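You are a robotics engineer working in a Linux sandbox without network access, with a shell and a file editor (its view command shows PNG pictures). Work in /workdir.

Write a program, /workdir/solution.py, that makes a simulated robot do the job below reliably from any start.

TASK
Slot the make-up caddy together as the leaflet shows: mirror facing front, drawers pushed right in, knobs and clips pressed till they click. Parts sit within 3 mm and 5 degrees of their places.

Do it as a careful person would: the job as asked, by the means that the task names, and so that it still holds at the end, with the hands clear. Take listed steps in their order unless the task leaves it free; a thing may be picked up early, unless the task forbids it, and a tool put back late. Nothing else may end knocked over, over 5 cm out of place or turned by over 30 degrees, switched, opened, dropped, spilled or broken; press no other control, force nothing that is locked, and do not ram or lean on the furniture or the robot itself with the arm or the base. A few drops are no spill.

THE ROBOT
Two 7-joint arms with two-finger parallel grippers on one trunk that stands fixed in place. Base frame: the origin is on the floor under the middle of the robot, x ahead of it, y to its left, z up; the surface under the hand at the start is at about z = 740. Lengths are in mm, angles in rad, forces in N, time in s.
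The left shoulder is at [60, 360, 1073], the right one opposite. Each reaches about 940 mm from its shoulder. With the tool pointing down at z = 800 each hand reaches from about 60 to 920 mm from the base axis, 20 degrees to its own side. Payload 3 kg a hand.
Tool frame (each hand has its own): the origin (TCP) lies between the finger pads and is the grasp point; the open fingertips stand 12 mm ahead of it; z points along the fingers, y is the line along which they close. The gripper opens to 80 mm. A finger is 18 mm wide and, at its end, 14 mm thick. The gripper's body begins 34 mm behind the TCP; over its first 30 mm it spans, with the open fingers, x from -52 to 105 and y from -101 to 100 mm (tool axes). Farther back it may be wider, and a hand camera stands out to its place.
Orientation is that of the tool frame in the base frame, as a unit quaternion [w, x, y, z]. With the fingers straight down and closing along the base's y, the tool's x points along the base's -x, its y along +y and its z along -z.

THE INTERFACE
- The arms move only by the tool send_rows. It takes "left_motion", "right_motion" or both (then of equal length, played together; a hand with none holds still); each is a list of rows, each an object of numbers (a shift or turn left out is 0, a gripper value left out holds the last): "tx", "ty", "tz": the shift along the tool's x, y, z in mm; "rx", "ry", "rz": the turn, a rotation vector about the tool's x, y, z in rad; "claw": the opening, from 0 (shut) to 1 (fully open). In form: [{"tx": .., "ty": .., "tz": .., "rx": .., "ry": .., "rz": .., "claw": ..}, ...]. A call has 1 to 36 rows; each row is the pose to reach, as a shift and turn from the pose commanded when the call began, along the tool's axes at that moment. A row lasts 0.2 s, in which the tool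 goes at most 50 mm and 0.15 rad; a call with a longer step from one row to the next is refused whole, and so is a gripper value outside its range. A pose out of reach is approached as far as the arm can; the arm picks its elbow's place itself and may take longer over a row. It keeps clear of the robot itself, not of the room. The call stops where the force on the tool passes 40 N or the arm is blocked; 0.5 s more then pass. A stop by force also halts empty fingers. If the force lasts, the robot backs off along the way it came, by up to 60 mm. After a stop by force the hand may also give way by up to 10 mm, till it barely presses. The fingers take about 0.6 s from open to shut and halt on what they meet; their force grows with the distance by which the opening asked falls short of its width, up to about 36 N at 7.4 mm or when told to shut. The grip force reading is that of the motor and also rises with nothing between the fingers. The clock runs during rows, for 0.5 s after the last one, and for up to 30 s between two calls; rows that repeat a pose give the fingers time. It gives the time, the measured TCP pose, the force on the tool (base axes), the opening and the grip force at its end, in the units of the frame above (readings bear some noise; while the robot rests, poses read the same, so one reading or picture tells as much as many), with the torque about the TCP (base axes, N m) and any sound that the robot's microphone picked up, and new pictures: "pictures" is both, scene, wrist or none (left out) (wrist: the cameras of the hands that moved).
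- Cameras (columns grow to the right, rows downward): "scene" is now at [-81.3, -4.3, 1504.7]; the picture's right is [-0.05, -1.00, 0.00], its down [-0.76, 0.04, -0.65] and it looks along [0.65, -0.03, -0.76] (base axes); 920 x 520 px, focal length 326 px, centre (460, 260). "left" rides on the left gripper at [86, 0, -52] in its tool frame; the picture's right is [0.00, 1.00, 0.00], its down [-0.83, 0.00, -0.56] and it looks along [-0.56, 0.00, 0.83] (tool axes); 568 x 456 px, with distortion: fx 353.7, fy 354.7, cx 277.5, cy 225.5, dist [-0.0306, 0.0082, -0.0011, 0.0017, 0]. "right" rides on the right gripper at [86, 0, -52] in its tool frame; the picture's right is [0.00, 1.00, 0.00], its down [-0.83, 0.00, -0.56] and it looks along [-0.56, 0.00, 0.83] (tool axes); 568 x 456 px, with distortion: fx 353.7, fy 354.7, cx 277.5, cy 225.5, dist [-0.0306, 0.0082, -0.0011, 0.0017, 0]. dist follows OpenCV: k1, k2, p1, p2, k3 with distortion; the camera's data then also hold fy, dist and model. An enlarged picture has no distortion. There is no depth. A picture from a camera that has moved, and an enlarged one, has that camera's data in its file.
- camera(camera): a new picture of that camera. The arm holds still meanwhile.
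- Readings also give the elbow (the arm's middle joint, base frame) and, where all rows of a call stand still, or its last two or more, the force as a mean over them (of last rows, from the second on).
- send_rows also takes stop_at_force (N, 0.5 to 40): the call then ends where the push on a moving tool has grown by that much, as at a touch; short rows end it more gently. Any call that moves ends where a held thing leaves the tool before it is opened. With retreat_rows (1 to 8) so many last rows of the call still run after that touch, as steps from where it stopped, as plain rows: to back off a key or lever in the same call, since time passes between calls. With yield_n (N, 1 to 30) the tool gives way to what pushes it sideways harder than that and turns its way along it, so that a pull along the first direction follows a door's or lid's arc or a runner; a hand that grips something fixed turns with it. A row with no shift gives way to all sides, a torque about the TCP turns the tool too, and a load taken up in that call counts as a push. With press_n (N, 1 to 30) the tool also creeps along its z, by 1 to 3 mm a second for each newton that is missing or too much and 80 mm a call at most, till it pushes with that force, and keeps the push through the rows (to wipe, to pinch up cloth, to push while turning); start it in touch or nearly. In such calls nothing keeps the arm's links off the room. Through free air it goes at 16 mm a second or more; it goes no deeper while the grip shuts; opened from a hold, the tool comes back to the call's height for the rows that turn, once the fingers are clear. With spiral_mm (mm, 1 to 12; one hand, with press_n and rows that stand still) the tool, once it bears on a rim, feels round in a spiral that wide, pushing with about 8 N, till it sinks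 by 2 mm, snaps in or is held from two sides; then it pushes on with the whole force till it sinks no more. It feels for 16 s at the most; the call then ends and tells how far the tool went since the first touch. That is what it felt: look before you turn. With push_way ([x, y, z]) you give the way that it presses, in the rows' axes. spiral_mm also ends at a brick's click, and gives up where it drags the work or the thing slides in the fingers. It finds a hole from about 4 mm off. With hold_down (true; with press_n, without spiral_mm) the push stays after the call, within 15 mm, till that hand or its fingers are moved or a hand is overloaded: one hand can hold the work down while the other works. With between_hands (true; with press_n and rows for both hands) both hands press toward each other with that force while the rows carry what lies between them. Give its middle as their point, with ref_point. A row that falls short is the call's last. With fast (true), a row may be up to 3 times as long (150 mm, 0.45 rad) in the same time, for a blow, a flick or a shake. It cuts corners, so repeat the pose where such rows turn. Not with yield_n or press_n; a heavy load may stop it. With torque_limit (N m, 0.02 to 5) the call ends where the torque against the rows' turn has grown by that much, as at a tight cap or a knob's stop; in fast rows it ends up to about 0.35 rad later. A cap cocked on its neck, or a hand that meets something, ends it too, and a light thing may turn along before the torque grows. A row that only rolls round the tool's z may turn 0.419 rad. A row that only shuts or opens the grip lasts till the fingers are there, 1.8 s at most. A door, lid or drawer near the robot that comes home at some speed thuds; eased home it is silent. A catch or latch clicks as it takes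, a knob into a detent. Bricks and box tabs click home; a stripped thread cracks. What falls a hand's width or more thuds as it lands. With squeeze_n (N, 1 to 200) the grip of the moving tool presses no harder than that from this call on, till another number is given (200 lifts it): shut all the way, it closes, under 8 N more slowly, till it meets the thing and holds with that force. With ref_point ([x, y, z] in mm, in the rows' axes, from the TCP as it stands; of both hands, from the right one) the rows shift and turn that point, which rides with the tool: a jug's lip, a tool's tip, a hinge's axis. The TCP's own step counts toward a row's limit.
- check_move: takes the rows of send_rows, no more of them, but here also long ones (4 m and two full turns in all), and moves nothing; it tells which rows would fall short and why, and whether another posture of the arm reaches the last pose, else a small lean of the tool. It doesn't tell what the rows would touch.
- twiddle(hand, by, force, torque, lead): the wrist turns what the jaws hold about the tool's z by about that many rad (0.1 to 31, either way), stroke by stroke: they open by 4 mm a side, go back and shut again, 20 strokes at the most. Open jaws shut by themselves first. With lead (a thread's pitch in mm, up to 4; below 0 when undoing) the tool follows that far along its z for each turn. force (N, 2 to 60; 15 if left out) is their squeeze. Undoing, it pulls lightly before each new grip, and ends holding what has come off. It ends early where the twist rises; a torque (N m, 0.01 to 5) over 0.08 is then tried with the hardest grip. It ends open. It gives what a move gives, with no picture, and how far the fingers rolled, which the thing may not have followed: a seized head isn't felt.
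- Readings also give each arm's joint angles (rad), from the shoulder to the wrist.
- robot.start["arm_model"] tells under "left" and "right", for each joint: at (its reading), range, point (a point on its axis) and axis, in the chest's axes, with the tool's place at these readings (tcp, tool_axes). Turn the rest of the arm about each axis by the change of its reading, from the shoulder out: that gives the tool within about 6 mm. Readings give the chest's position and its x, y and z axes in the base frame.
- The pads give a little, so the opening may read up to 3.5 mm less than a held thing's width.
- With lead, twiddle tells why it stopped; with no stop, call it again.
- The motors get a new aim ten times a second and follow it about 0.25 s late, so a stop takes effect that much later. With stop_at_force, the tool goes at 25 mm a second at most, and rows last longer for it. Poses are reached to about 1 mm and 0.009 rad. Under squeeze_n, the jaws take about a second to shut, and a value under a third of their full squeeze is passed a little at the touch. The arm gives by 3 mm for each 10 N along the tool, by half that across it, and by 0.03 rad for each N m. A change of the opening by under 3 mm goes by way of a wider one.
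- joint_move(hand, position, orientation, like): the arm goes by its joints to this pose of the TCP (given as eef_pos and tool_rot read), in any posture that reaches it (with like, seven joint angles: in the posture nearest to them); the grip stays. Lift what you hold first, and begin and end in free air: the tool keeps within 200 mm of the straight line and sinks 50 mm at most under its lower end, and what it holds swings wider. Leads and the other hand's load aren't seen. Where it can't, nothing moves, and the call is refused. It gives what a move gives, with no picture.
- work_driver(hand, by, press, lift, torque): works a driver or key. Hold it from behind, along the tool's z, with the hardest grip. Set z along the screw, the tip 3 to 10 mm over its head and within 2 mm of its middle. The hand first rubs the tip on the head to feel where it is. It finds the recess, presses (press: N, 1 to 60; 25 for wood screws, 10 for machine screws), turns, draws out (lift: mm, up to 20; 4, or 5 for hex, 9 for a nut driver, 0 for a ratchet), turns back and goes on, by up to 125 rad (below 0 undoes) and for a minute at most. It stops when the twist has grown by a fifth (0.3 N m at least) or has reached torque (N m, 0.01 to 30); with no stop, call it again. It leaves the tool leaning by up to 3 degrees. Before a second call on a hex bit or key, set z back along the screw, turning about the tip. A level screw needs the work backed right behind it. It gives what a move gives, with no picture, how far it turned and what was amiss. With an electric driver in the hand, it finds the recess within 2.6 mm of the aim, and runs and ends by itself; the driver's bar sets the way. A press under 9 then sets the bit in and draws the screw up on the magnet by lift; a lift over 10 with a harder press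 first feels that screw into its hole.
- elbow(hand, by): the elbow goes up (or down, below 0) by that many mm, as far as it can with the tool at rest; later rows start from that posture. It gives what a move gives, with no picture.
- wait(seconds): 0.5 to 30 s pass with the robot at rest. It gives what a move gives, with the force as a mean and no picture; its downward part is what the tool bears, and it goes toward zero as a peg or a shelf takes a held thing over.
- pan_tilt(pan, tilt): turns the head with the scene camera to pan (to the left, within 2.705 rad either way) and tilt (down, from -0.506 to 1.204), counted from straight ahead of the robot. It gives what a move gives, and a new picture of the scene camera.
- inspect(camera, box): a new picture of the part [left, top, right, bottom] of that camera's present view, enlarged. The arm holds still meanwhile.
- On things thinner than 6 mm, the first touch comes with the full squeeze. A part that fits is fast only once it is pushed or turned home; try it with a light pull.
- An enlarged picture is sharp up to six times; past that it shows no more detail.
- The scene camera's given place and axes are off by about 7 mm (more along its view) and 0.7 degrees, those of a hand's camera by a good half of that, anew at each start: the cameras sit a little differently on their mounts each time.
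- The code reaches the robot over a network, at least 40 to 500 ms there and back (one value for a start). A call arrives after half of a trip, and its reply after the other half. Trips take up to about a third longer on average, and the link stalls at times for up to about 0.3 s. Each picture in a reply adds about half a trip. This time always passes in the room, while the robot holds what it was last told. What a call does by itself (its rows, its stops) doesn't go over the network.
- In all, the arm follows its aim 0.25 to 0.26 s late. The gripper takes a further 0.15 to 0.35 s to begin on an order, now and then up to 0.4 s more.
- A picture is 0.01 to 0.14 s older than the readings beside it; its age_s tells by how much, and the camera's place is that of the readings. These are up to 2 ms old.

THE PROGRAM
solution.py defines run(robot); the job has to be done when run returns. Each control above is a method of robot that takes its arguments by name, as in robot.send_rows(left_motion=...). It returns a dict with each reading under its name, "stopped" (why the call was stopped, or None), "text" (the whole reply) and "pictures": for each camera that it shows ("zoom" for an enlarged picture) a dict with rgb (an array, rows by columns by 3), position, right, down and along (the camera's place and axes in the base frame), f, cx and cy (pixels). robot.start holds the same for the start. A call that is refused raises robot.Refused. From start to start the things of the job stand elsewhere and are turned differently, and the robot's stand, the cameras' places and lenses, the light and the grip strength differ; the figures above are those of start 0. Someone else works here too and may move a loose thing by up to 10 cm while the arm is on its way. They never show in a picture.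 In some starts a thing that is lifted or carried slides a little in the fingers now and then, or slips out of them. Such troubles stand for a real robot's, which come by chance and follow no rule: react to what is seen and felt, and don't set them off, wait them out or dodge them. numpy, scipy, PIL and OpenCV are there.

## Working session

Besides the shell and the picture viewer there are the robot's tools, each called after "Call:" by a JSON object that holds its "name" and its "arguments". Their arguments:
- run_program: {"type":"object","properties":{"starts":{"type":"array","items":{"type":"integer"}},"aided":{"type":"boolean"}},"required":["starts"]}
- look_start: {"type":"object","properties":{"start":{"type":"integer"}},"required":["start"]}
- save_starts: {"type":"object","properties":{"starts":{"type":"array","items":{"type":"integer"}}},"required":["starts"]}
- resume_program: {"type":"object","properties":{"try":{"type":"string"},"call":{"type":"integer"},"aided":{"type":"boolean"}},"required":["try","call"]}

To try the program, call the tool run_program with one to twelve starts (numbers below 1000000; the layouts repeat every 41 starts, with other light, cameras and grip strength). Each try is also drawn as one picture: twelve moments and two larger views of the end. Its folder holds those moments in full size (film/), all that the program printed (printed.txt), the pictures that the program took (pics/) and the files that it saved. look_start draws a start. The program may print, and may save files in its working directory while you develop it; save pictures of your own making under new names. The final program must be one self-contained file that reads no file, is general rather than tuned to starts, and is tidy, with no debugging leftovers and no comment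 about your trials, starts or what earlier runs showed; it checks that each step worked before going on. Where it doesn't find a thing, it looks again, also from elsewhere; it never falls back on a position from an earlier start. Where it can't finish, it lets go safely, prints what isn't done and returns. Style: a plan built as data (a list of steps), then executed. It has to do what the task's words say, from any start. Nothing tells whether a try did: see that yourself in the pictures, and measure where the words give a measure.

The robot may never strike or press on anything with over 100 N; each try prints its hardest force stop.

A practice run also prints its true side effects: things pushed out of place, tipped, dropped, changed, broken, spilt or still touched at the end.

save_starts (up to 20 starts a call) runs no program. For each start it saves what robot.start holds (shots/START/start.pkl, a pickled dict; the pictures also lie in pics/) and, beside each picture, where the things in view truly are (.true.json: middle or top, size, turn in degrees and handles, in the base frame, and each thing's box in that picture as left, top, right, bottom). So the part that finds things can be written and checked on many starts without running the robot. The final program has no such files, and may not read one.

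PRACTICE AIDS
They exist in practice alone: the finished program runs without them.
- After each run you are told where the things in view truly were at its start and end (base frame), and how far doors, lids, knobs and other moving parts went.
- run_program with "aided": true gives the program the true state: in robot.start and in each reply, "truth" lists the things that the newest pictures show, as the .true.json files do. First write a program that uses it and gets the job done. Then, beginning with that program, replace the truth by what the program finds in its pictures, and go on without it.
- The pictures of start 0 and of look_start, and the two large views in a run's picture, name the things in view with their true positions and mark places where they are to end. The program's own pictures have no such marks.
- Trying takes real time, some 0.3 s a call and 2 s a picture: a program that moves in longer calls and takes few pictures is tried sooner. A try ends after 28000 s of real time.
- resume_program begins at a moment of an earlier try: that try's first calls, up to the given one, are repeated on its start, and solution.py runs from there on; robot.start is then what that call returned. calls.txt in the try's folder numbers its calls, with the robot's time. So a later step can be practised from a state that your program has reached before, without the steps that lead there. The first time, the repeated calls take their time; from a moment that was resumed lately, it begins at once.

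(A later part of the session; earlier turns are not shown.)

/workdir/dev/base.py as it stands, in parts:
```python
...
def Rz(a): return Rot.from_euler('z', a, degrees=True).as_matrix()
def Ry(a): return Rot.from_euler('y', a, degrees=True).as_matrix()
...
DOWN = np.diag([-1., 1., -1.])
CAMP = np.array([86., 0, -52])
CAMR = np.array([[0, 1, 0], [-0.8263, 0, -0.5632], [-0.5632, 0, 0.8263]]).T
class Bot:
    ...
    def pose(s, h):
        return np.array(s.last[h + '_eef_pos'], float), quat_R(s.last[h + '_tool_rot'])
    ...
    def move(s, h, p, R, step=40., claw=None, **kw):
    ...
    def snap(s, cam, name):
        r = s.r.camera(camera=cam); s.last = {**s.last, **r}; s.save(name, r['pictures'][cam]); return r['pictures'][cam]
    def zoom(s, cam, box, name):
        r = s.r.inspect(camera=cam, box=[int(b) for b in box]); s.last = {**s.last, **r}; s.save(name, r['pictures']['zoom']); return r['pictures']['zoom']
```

View /workdir/pics/leafm.png

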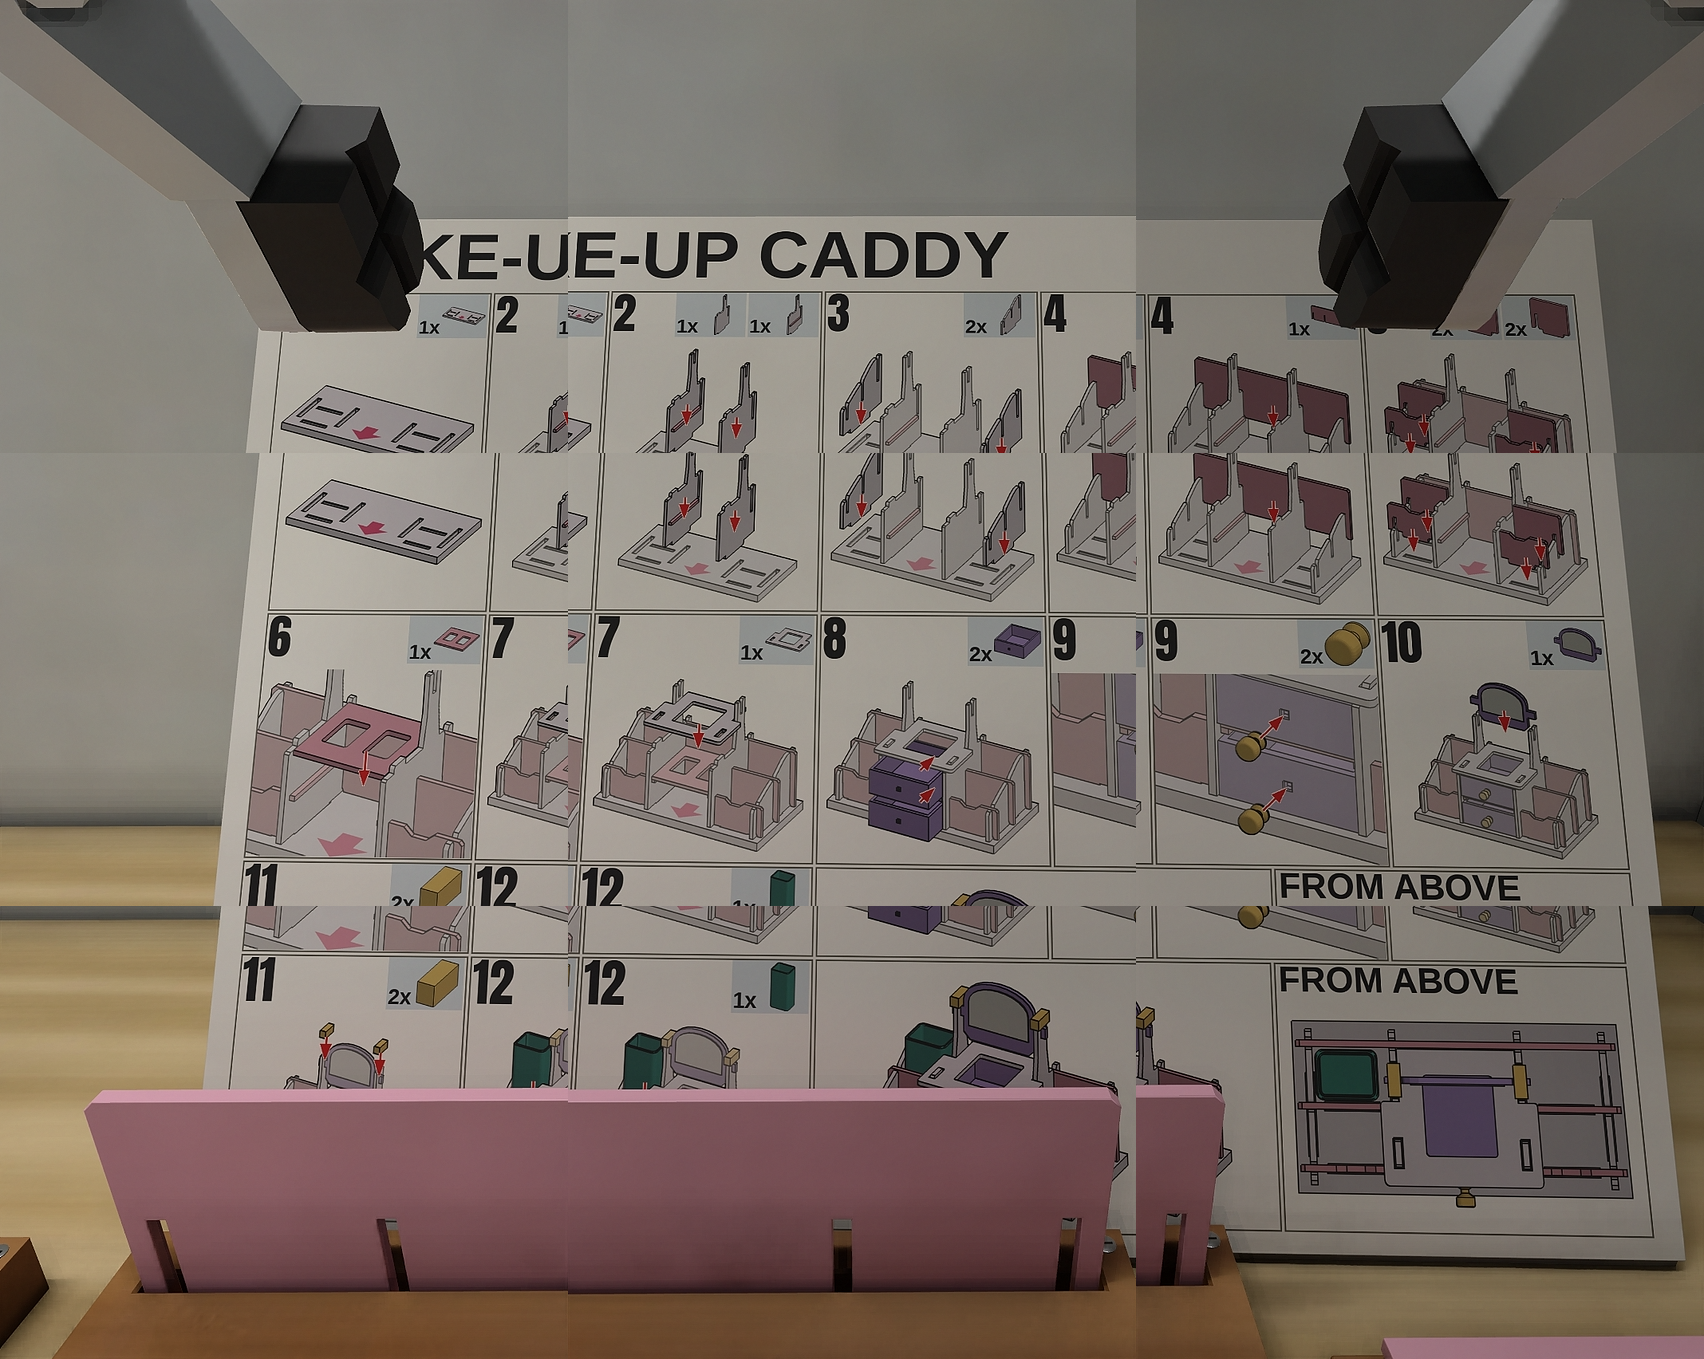

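View /workdir/runs/004_start0/z_right.png

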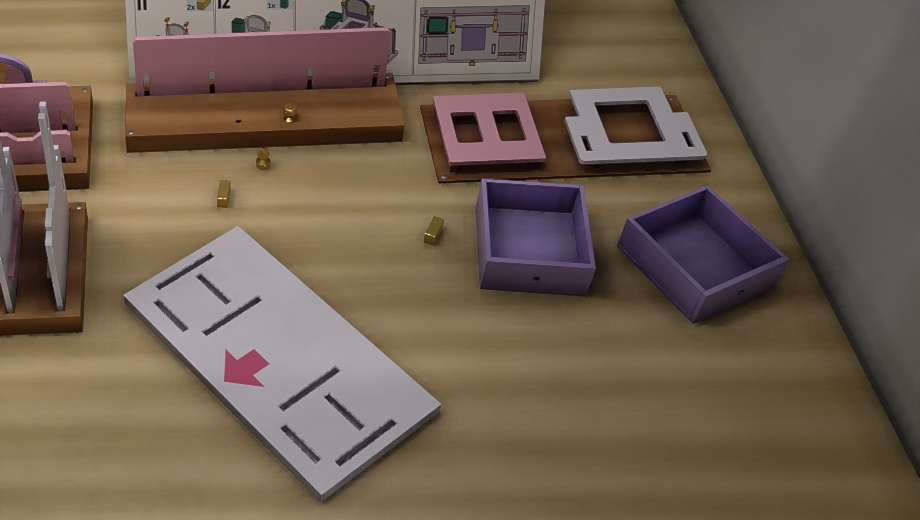

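```bash
cd /workdir; cat > dev/ex2.py <<'EOF'
def run(robot):
    b = Bot(robot)
    R = Ry(-35) @ DOWN
    b.move('right', [700, -130, 1000], R)
    H = None
    # panel centres in the picture
    def z(name, cx, cy, w=100):
        h = w*456/568
        b.zoom('right', [cx-w/2, cy-h/2, cx+w/2, cy+h/2], name)
    for k,(cx,cy) in enumerate([(420,295),(335,297),(252,298),(165,298),(78,300)]): z(f'p{k+1}', cx, cy, 112)
    for k,(cx,cy) in enumerate([(432,200),(340,203),(250,203),(160,203),(70,203)]): z(f'p{k+6}', cx, cy, 116)
    z('pabove', 88, 95, 160)
    R = Ry(-10) @ DOWN
    b.move('right', [850, -100, 1010], R)
    b.snap('right', 'leafb')
    for i in range(3):
        b.zoom('right', [100+i*150, 90, 100+i*150+168, 90+135], f'q{i}')
    R = Ry(-40) @ DOWN
    b.move('right', [800, -250, 950], Rz(30)@R)
    b.snap('right', 'leafc')
    for i in range(3):
        b.zoom('right', [100+i*130, 40, 100+i*130+200, 40+160], f'r{i}')
EOF
cat dev/base.py dev/ex2.py > solution.py
```

```text
(no output)
```

Call:
{"name": "run_program", "arguments": {"starts": [0]}}

```text
start 0: the program ran to its end; ended at 15 s after 22 calls; force stops 0; side effects: none; picture: runs/005_start0/film.png
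truly, at the start (base frame, mm): caddy base middle [478.0, -66.0, 746.0], turned -143.0 degrees; sloping side wall middle [578.0, 238.0, 792.0], turned -90.0 degrees; left post wall middle [578.0, 151.0, 830.0], turned -90.0 degrees; sloping side wall middle [578.0, 196.0, 792.0], turned -90.0 degrees; right post wall middle [578.0, 115.0, 830.0], turned -90.0 degrees; pocket front middle [701.0, 240.0, 772.0], turned 90.0 degrees; pocket divider middle [746.0, 240.0, 782.0], turned 90.0 degrees; pocket front middle [701.0, 144.0, 772.0], turned -90.0 degrees; pocket divider middle [746.0, 144.0, 782.0], turned -90.0 degrees; arched mirror middle [790.0, 192.0, 783.0], turned -90.0 degrees; long back board middle [793.0, -75.0, 788.0], turned -90.0 degrees; drawer shelf middle [726.0, -290.0, 758.0], turned -90.0 degrees; window board middle [724.0, -427.0, 758.0], turned -90.0 degrees; small drawer middle [583.0, -301.0, 759.0], turned -99.0 degrees; small drawer middle [555.0, -442.0, 759.0], turned -67.0 degrees; brush cup middle [702.0, 384.0, 790.0], turned 4.0 degrees
truly, at the end (base frame, mm): caddy base middle [478.0, -66.0, 746.0], turned -143.0 degrees; sloping side wall middle [578.0, 238.0, 792.0], turned -90.0 degrees; left post wall middle [578.0, 151.0, 830.0], turned -90.0 degrees; sloping side wall middle [578.0, 196.0, 792.0], turned -90.0 degrees; right post wall middle [578.0, 115.0, 830.0], turned -90.0 degrees; pocket front middle [701.0, 240.0, 772.0], turned 90.0 degrees; pocket divider middle [746.0, 240.0, 782.0], turned 90.0 degrees; pocket front middle [701.0, 144.0, 772.0], turned -90.0 degrees; pocket divider middle [746.0, 144.0, 782.0], turned -90.0 degrees; arched mirror middle [790.0, 192.0, 783.0], turned -90.0 degrees; long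 back board middle [793.0, -75.0, 788.0], turned -90.0 degrees; drawer shelf middle [726.0, -290.0, 758.0], turned -90.0 degrees; window board middle [724.0, -427.0, 758.0], turned -90.0 degrees; small drawer middle [583.0, -301.0, 759.0], turned -99.0 degrees; small drawer middle [555.0, -442.0, 759.0], turned -67.0 degrees; brush cup middle [702.0, 384.0, 790.0], turned 4.0 degrees
SHORT [-2.7 -2.1 -0.9] clock: 9.1
left_eef_pos: [581.4, 189.5, 1034.6]
left_tool_rot: [0.0, 0.0, 1.0, 0.0]
left_wrist_force: [0.6, 0.3, -0.3]
left_torque: [0.02, 0.0, 0.03]
left_grip_width: 80.2
left_grasp_force: 0.1
left_joint angles: [0.23, 0.04, 0.086, 2.117, -0.003, 0.984, 0.318]
left_elbow: [151.2, 329.4, 1389.2]
right_eef_pos: [847.3, -102.1, 1009.1]
right_tool_rot: [0.087, 0.002, 0.996, 0.001]
right_wrist_force: [0.2, -0.3, -0.1]
right_torque: [-0.02, 0.01, 0.01]
right_grip_width: 80.0
right_grasp_force: 0.1
right_joint angles: [0.265, 1.089, 0.192, 0.569, -0.234, 1.328, 0.382]
right_elbow: [357.9, -259.6, 1148.2]
right joints allow a turn about the tool's z of: [1.745, -0.524]
chest position: [0.1, -0.1, 1072.8]
chest axes: [[1.0, 0.0, -0.0001], [0.0, 1.0, 0.0], [0.0001, 0.0, 1.0]]
head pan, tilt: [-0.052, 0.862]
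SHORT [3.3 0.  2.1] clock: 12.9
left_eef_pos: [581.5, 189.5, 1034.7]
left_tool_rot: [0.0, 0.0, 1.0, 0.0]
left_wrist_force: [0.1, 0.3, 0.9]
left_torque: [0.02, -0.01, 0.02]
left_grip_width: 80.2
left_grasp_force: 0.1
left_joint angles: [0.23, 0.04, 0.086, 2.117, -0.003, 0.984, 0.318]
left_elbow: [152.2, 333.0, 1385.8]
right_eef_pos: [803.3, -250.0, 952.1]
right_tool_rot: [0.33, -0.245, 0.907, 0.088]
right_wrist_force: [1.3, -1.1, 0.0]
right_torque: [0.03, -0.01, 0.02]
right_grip_width: 80.0
right_grasp_force: 0.0
right_joint angles: [-0.417, 0.672, 0.604, 1.838, -0.093, 0.108, -0.476]
right_elbow: [307.8, -417.9, 1278.1]
right joints allow a turn about the tool's z of: [3.316, -3.84]
chest position: [0.1, -0.4, 1072.8]
chest axes: [[1.0, -0.0003, -0.0001], [0.0003, 1.0, 0.0002], [0.0001, -0.0002, 1.0]]
head pan, tilt: [-0.052, 0.862]
```

```bash
cd /workdir; cat > dev/mont.py <<'EOF'
import sys,cv2,numpy as np
def mont(files,out,cols=3,flip=False,scale=1.0,gain=1.0):
    ims=[]
    for f in files:
        im=cv2.imread(f) if isinstance(f,str) else f
        if flip: im=np.ascontiguousarray(im[::-1,::-1])
        if gain!=1: im=np.clip(im*gain,0,255).astype(np.uint8)
        if scale!=1: im=cv2.resize(im,None,fx=scale,fy=scale,interpolation=cv2.INTER_AREA if scale<1 else cv2.INTER_CUBIC)
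        if isinstance(f,str): cv2.putText(im,f.split('/')[-1][:-4],(3,14),cv2.FONT_HERSHEY_SIMPLEX,0.5,(0,255,255),1)
        ims.append(im)
    h=max(i.shape[0] for i in ims); w=max(i.shape[1] for i in ims)
    rows=(len(ims)+cols-1)//cols
    M=np.zeros((rows*h,cols*w,3),np.uint8)
    for k,im in enumerate(ims):
        M[k//cols*h:k//cols*h+im.shape[0],k%cols*w:k%cols*w+im.shape[1]]=im
    cv2.imwrite(out,M)
if __name__=='__main__':
    import argparse
    a=argparse.ArgumentParser(); a.add_argument('out'); a.add_argument('files',nargs='+'); a.add_argument('-c',type=int,default=3); a.add_argument('-f',action='store_true'); a.add_argument('-s',type=float,default=1); a.add_argument('-g',type=float,default=1)
    a=a.parse_args(); mont(a.files,a.out,a.c,a.f,a.s,a.g)
EOF
cd runs/005_start0; python3 ../../dev/mont.py ../../pics/m1.png p[2-7].png -f -g 1.5;  python3 ../../dev/mont.py ../../pics/m2.png p8.png p9.png p10.png pabove.png q*.png r[01].png -f -g 1.5
```

```text
(no output)
```

View /workdir/pics/m1.png

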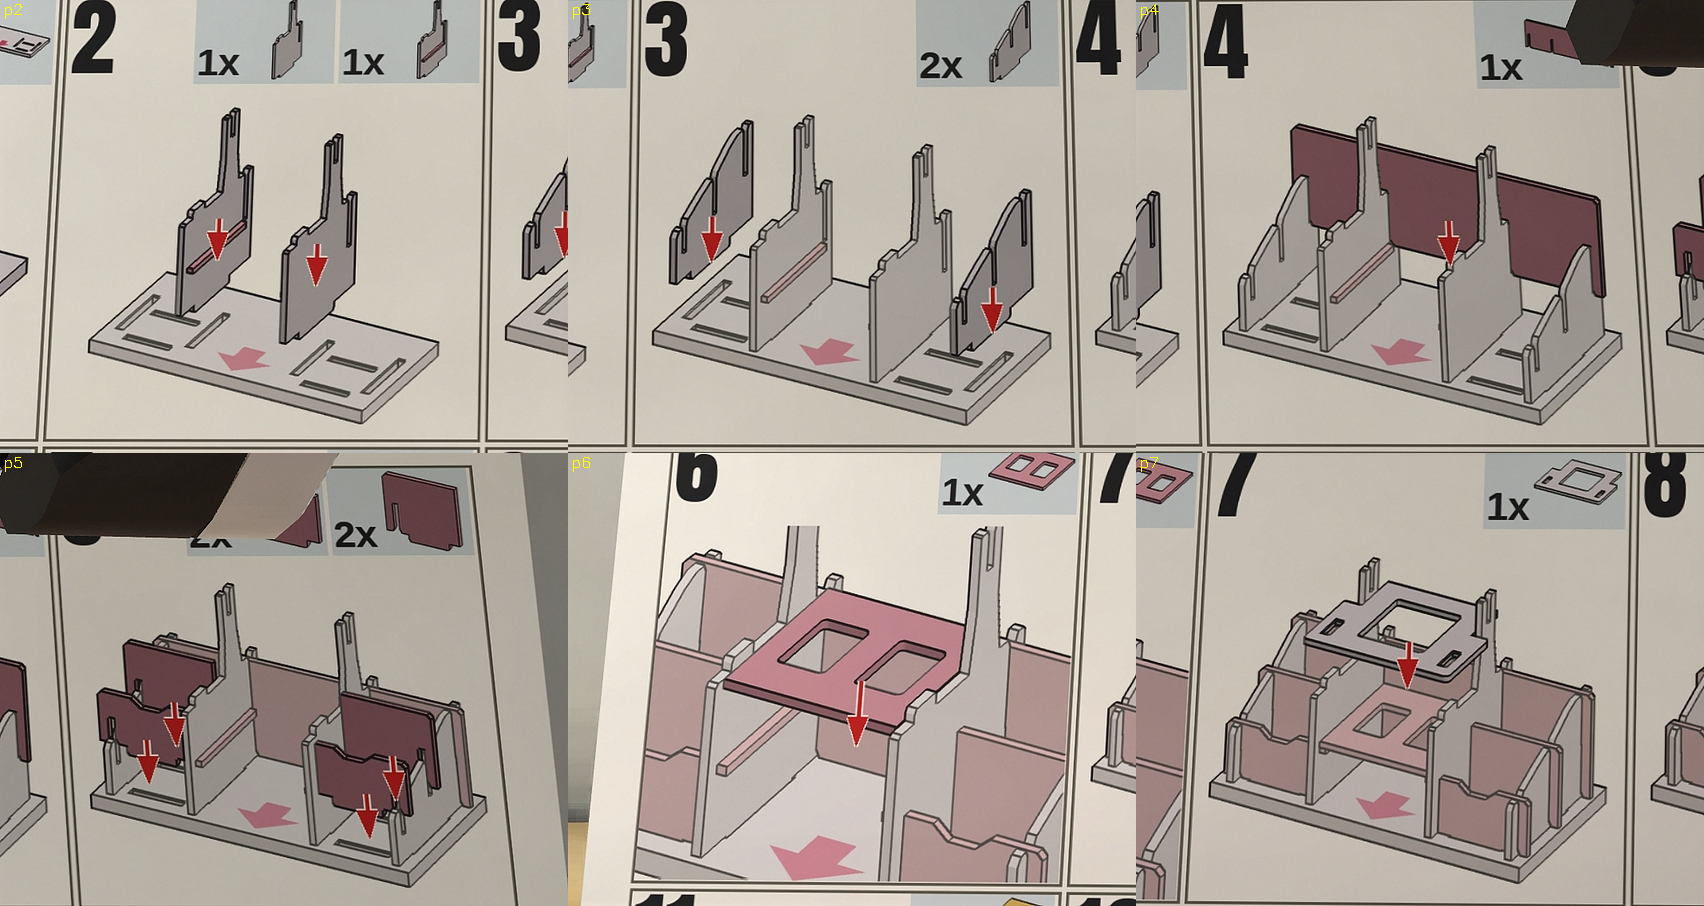

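View /workdir/pics/m2.png

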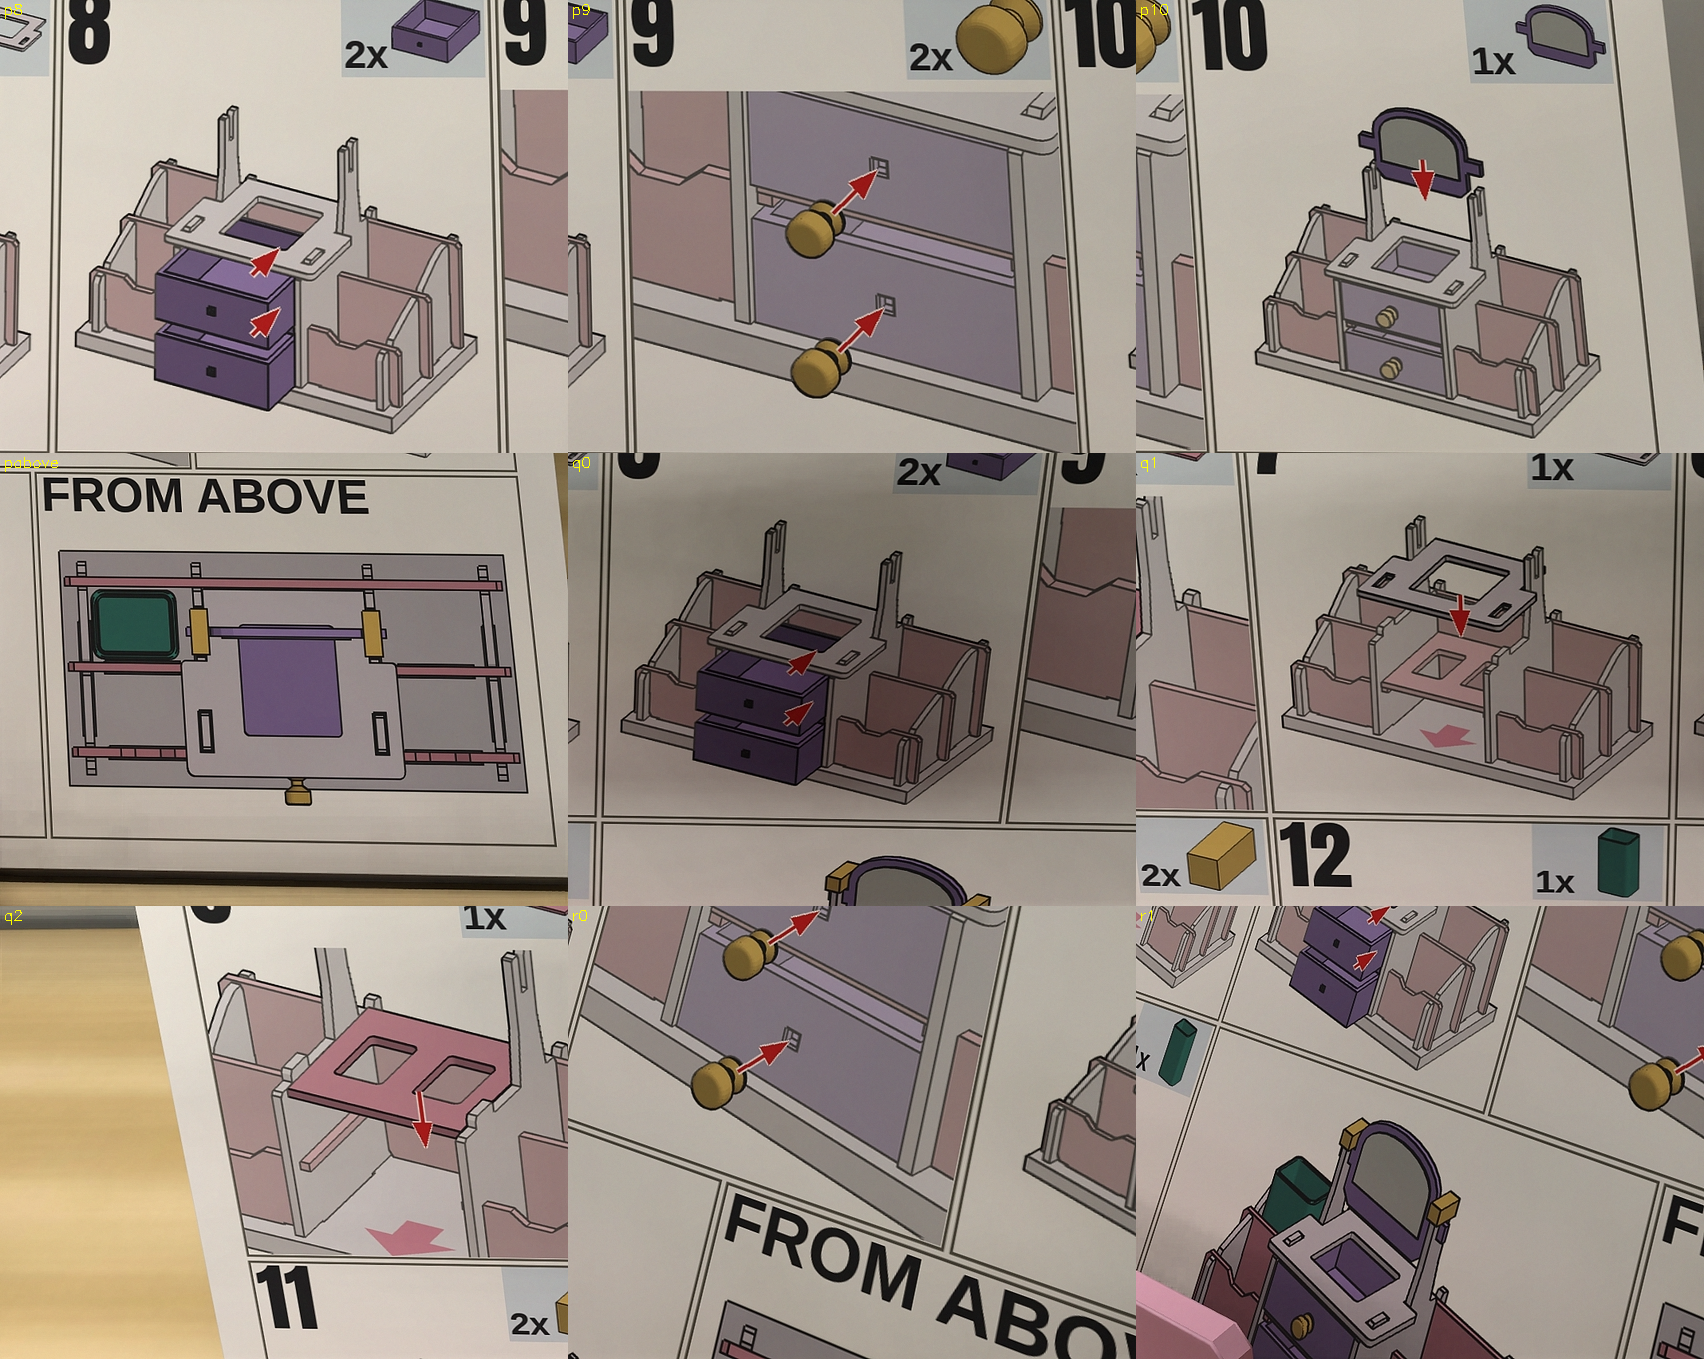

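```bash
cd /workdir; python3 -c "
import cv2,pickle,numpy as np,sys
sys.path.insert(0,'dev')
from mont import mont
def top(p,z=745,x0=280,x1=900,y0=-620,y1=480,s=0.52):
    X,Y=np.meshgrid(np.arange(x1,x0,-1/s),np.arange(y1,y0,-1/s),indexing='ij')
    P=np.stack([X,Y,np.full_like(X,z)],-1)-p['position']
    d=P@p['along']; u=P@p['right']/d*p['f']+p['cx']; v=P@p['down']/d*p['f']+p['cy']
    return cv2.remap(p['rgb'][...,::-1],u.astype('f'),v.astype('f'),cv2.INTER_CUBIC)
ims=[]
for i in range(30):
    im=top(pickle.load(open(f'shots/{i}/start.pkl','rb'))['pictures']['scene'])
    cv2.putText(im,str(i),(3,20),0,0.7,(0,255,255),2); ims.append(im)
mont(ims[:15],'pics/m1.png',3); mont(ims[15:],'pics/m2.png',3)
"
```

```text
(no output)
```

View /workdir/pics/m1.png

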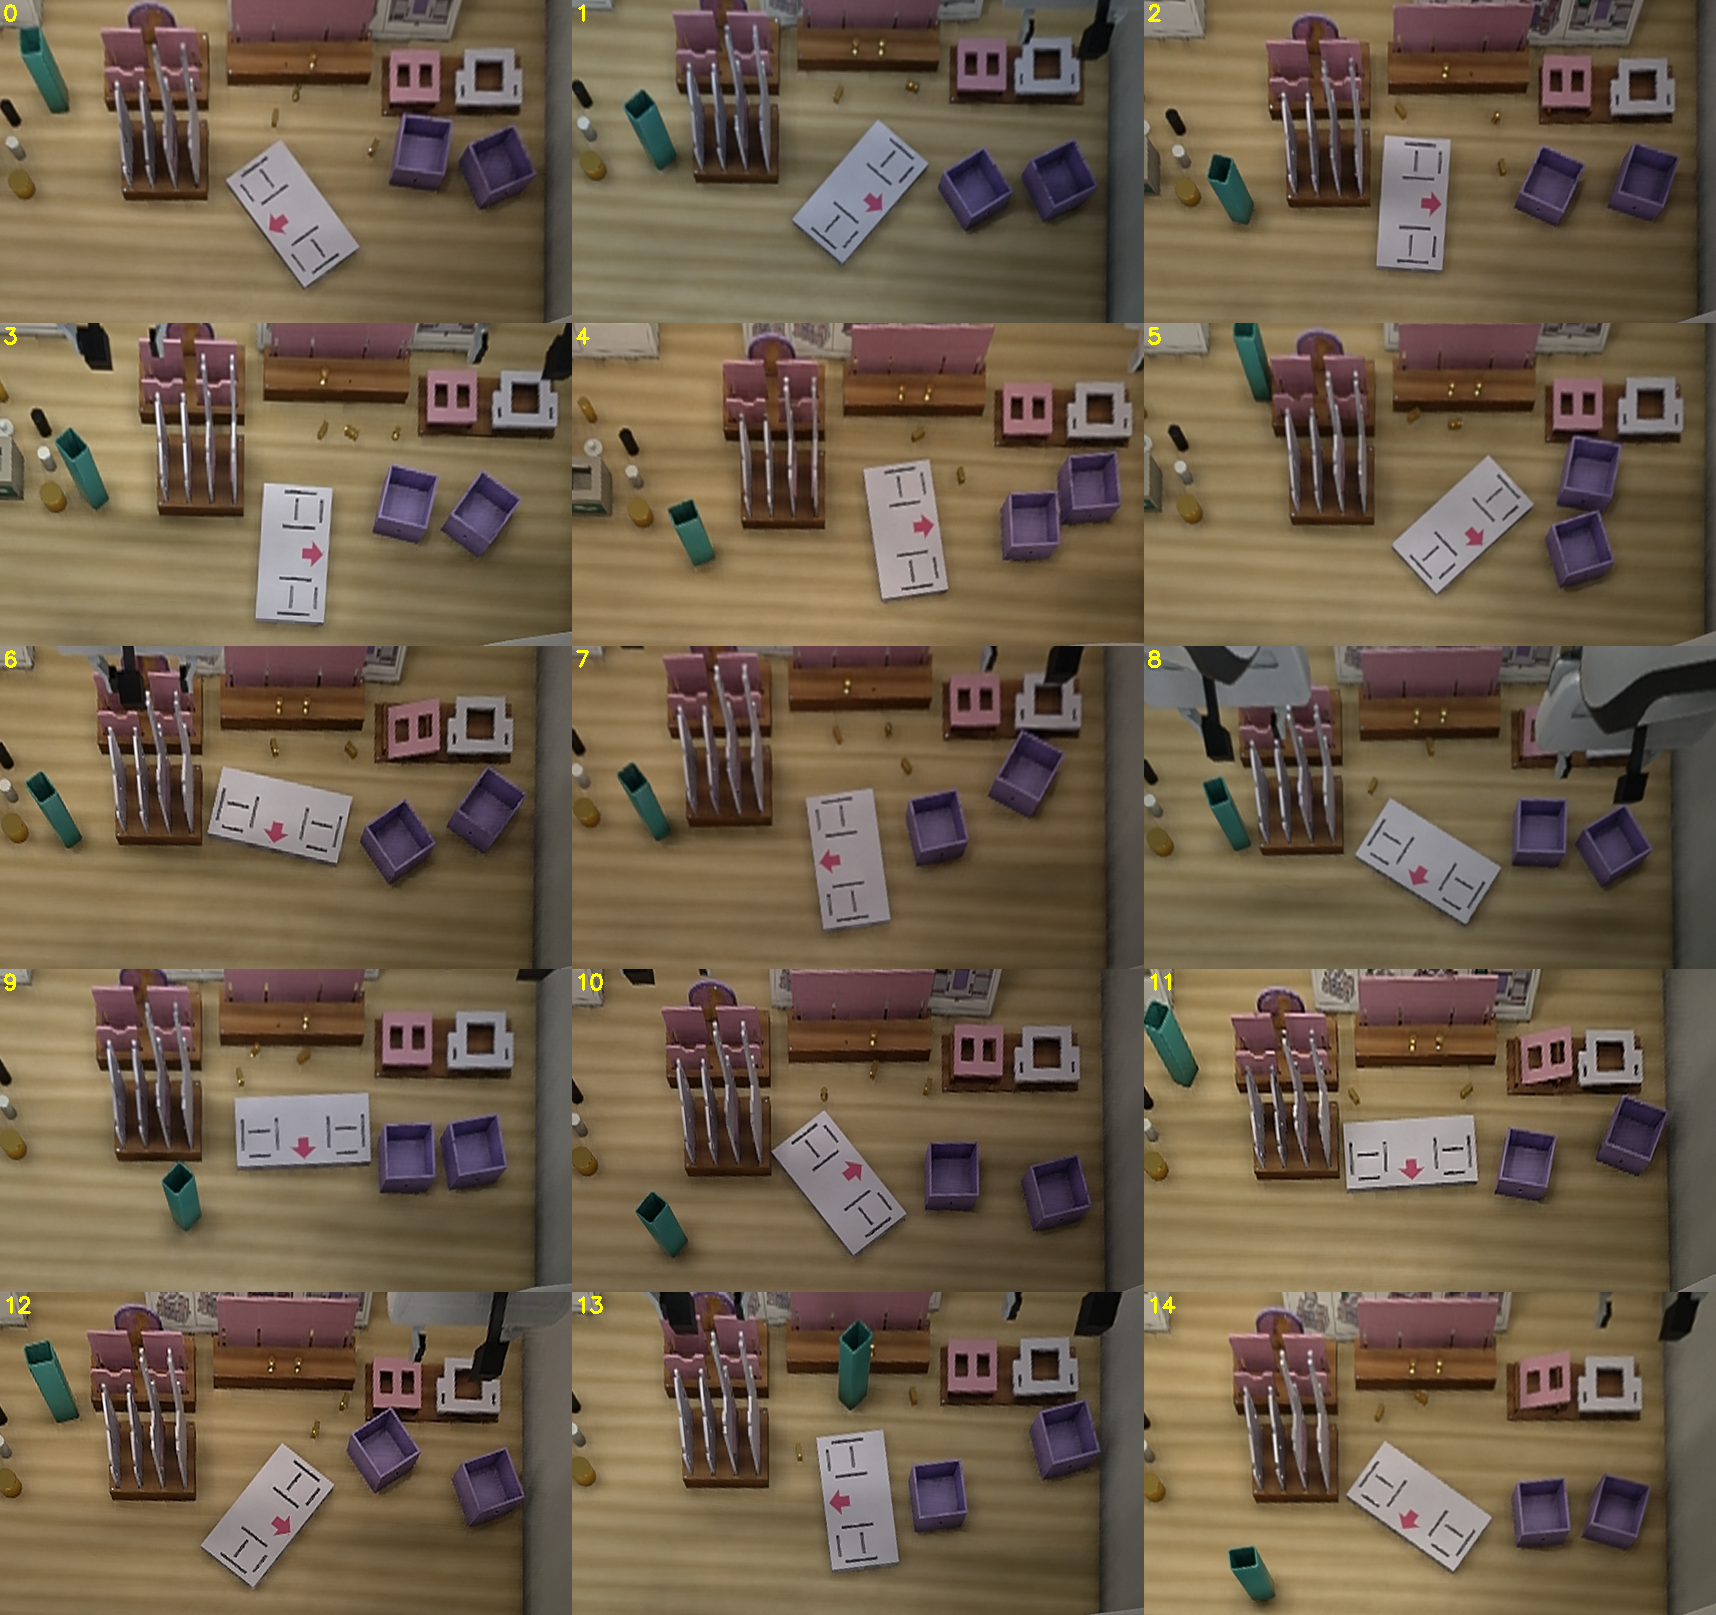

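View /workdir/pics/m2.png

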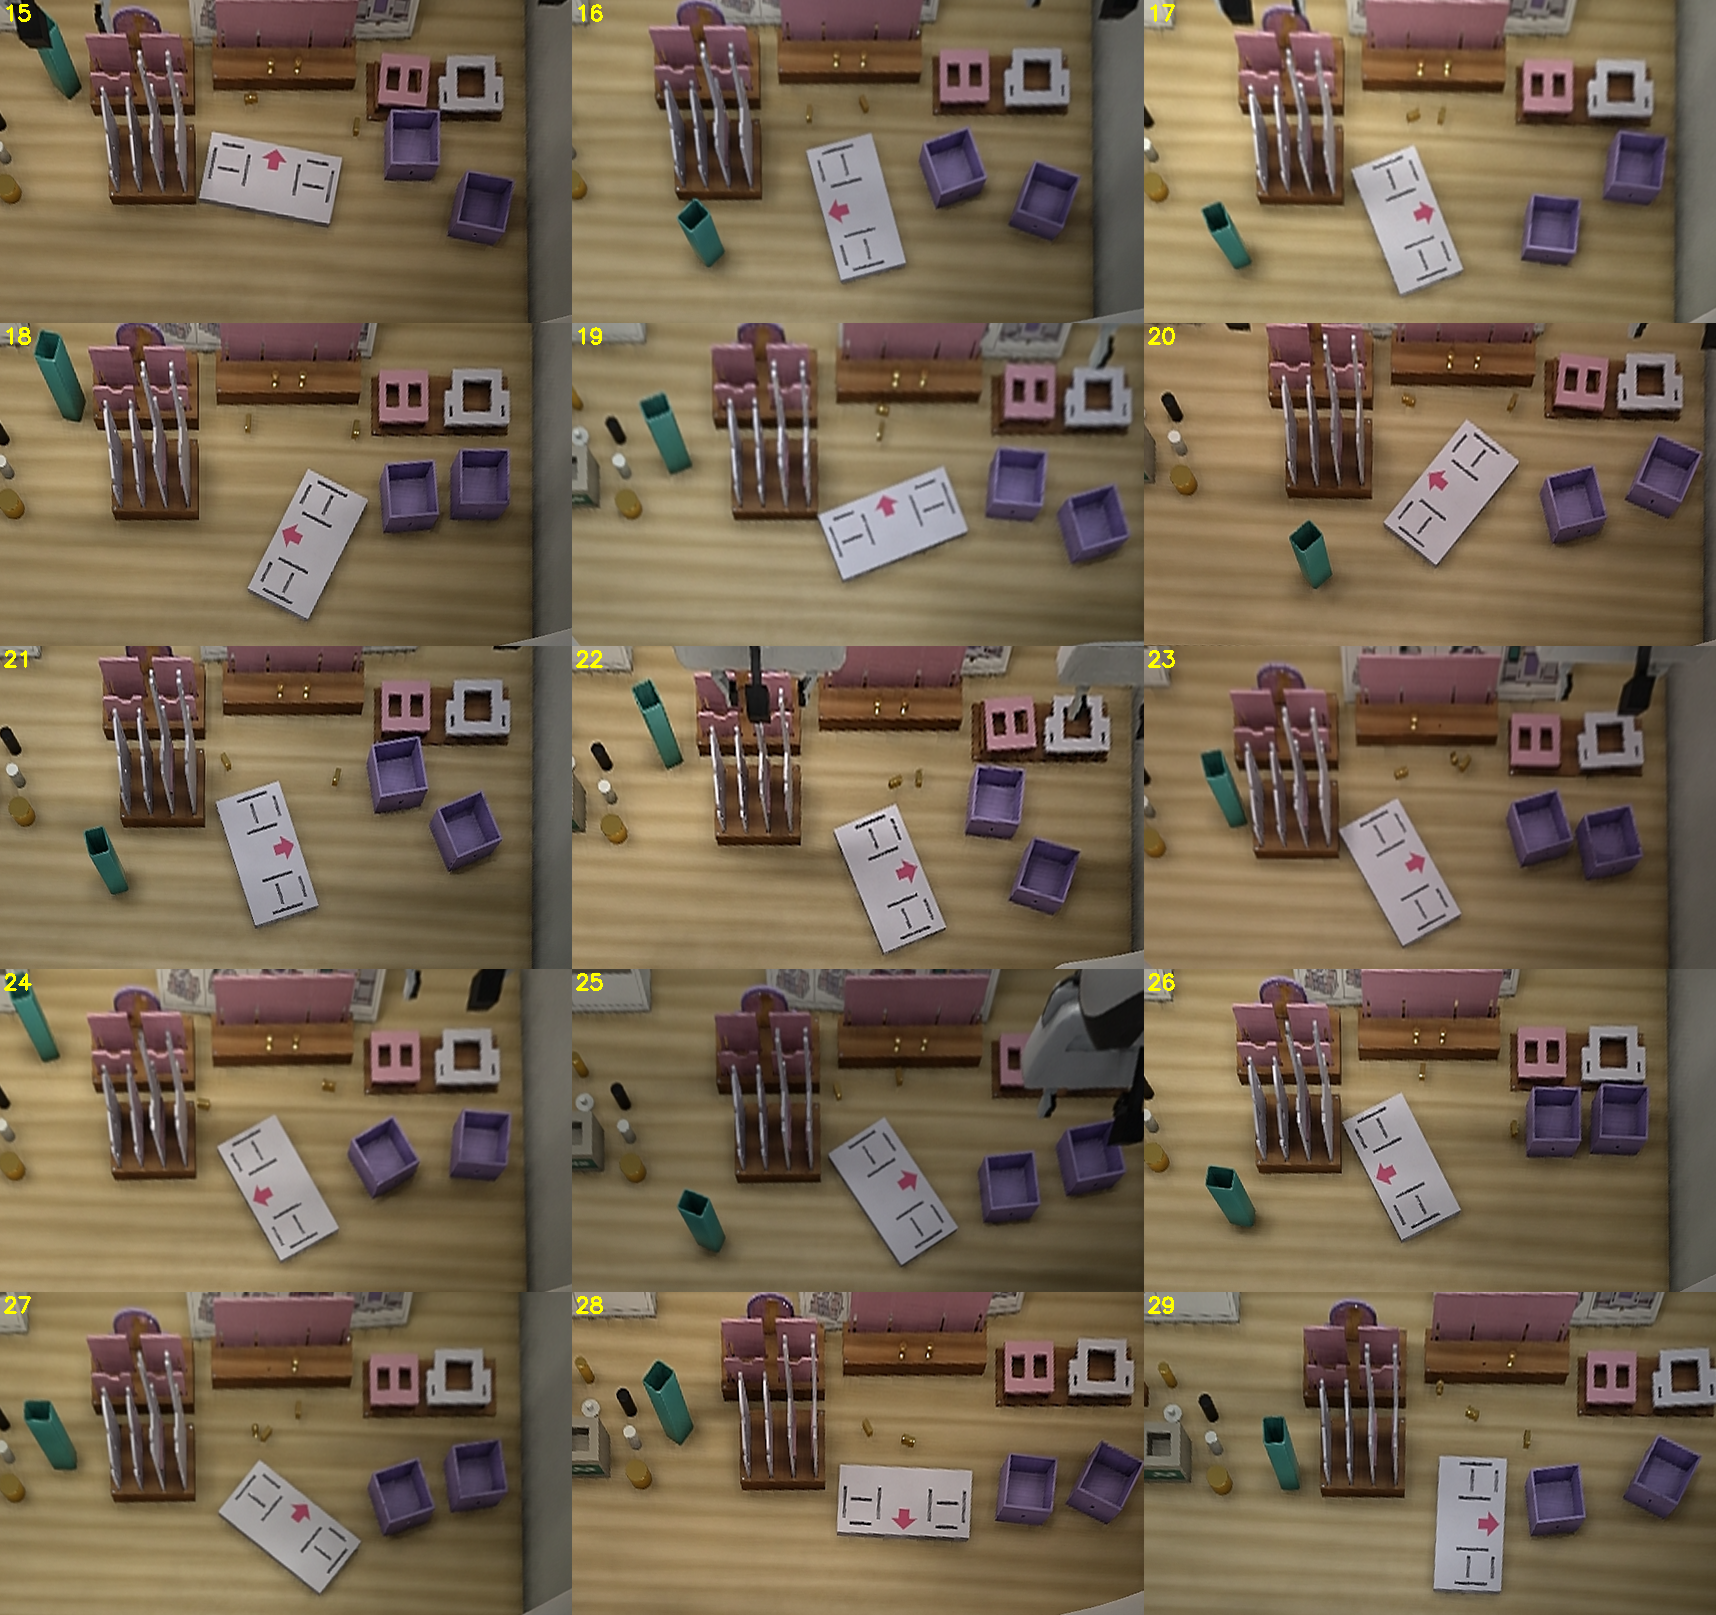

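```bash
cd /workdir; cat >> dev/base.py <<'EOF'

def cam_pose(target, az, el, dist):
    """tool pose whose camera looks at target along heading az, el degrees downward"""
    a, e = np.radians(az), np.radians(el)
    along = np.array([np.cos(a) * np.cos(e), np.sin(a) * np.cos(e), -np.sin(e)])
    right = np.array([-np.sin(a), np.cos(a), 0.])
    C = np.stack([right, np.cross(along, right), along], 1)
    R = C @ CAMR.T
    U, _, V = np.linalg.svd(R); R = U @ V
    return np.array(target, float) - along * dist - R @ CAMP, R

def zoom_at(b, h, P, size, name):
    p, R = b.pose(h)
    q = CAMR.T @ (R.T @ (np.array(P, float) - p) - CAMP)
    u, v = 277.5 + 353.7 * q[0] / q[2], 225.5 + 354.7 * q[1] / q[2]
    w = min(568, max(95, size / q[2] * 354)); hh = w * 456 / 568
    l = np.clip(u - w / 2, 0, 568 - w); t = np.clip(v - hh / 2, 0, 456 - hh)
    return b.zoom(h, [l, t, l + w, t + hh], name)
EOF
cat > dev/ex3.py <<'EOF'
def run(robot):
    b = Bot(robot)
    def view(h, name, P, az, el, dist, sizes):
        p, R = cam_pose(P, az, el, dist)
        b.move(h, p, R); b.last = robot.wait(seconds=0.5)
        print(name, np.round(p), b.pose(h)[0], b.last[h+'_joint angles'])
        for k, (Q, s) in enumerate(sizes): zoom_at(b, h, Q if Q is not None else P, s, f'{name}_{k}')
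    B = [478, -66, 752]
    b.move('left', [500, 350, 1050], DOWN)
    for k, (az, el, d) in enumerate([(0, 56, 330), (0, 85, 300), (60, 60, 300), (-60, 60, 280), (110, 70, 300), (30, 45, 280)]):
        view('right', f'rb{k}', B, az, el, d, [(None, 330)])
    b.snap('right', 'rfull')
    view('right', 'sm0', [690, -80, 750], 0, 50, 200, [(None, 200), ([735,-100,770], 60), ([686,-68,745], 60), ([640,-30,745], 60)])
    view('right', 'sm1', [690, -80, 750], 60, 45, 200, [(None, 200), ([735,-100,770], 60), ([686,-68,745], 60), ([640,-30,745], 60)])
    view('right', 'sh0', [726, -290, 761], 0, 80, 260, [(None, 150), ([724,-427,761], 170)])
    view('right', 'sh1', [726, -350, 761], 0, 35, 300, [([726, -290, 761], 150), ([724,-427,761], 170)])
    view('right', 'dr0', [583, -301, 760], 0, 80, 260, [(None, 170)])
    view('right', 'dr1', [583, -301, 760], -9, 35, 260, [(None, 170), ([533,-293,760], 50)])
    view('right', 'bb', [793, -75, 790], 0, 30, 280, [(None, 290), ([793, -150, 790], 120), ([793, 0, 790], 120)])
    b.move('right', [500, -350, 1050], DOWN)
    for k, (az, el, d) in enumerate([(0, 56, 330), (0, 85, 300), (-60, 60, 300), (30, 60, 300), (-110, 70, 300), (-30, 45, 280)]):
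        view('left', f'lb{k}', B, az, el, d, [(None, 330)])
    b.move('left', [500, 200, 1050], DOWN)
    view('left', 'pk0', [746, 192, 800], 0, 55, 300, [(None, 220)])
    view('left', 'wl0', [578, 180, 830], 0, 65, 300, [(None, 260)])
    view('left', 'wl1', [578, 200, 830], -70, 35, 300, [(None, 260)])
    view('left', 'cup', [702, 384, 800], 0, 60, 260, [(None, 160)])
EOF
cat dev/base.py dev/ex3.py > solution.py
```

```text
(no output)
```

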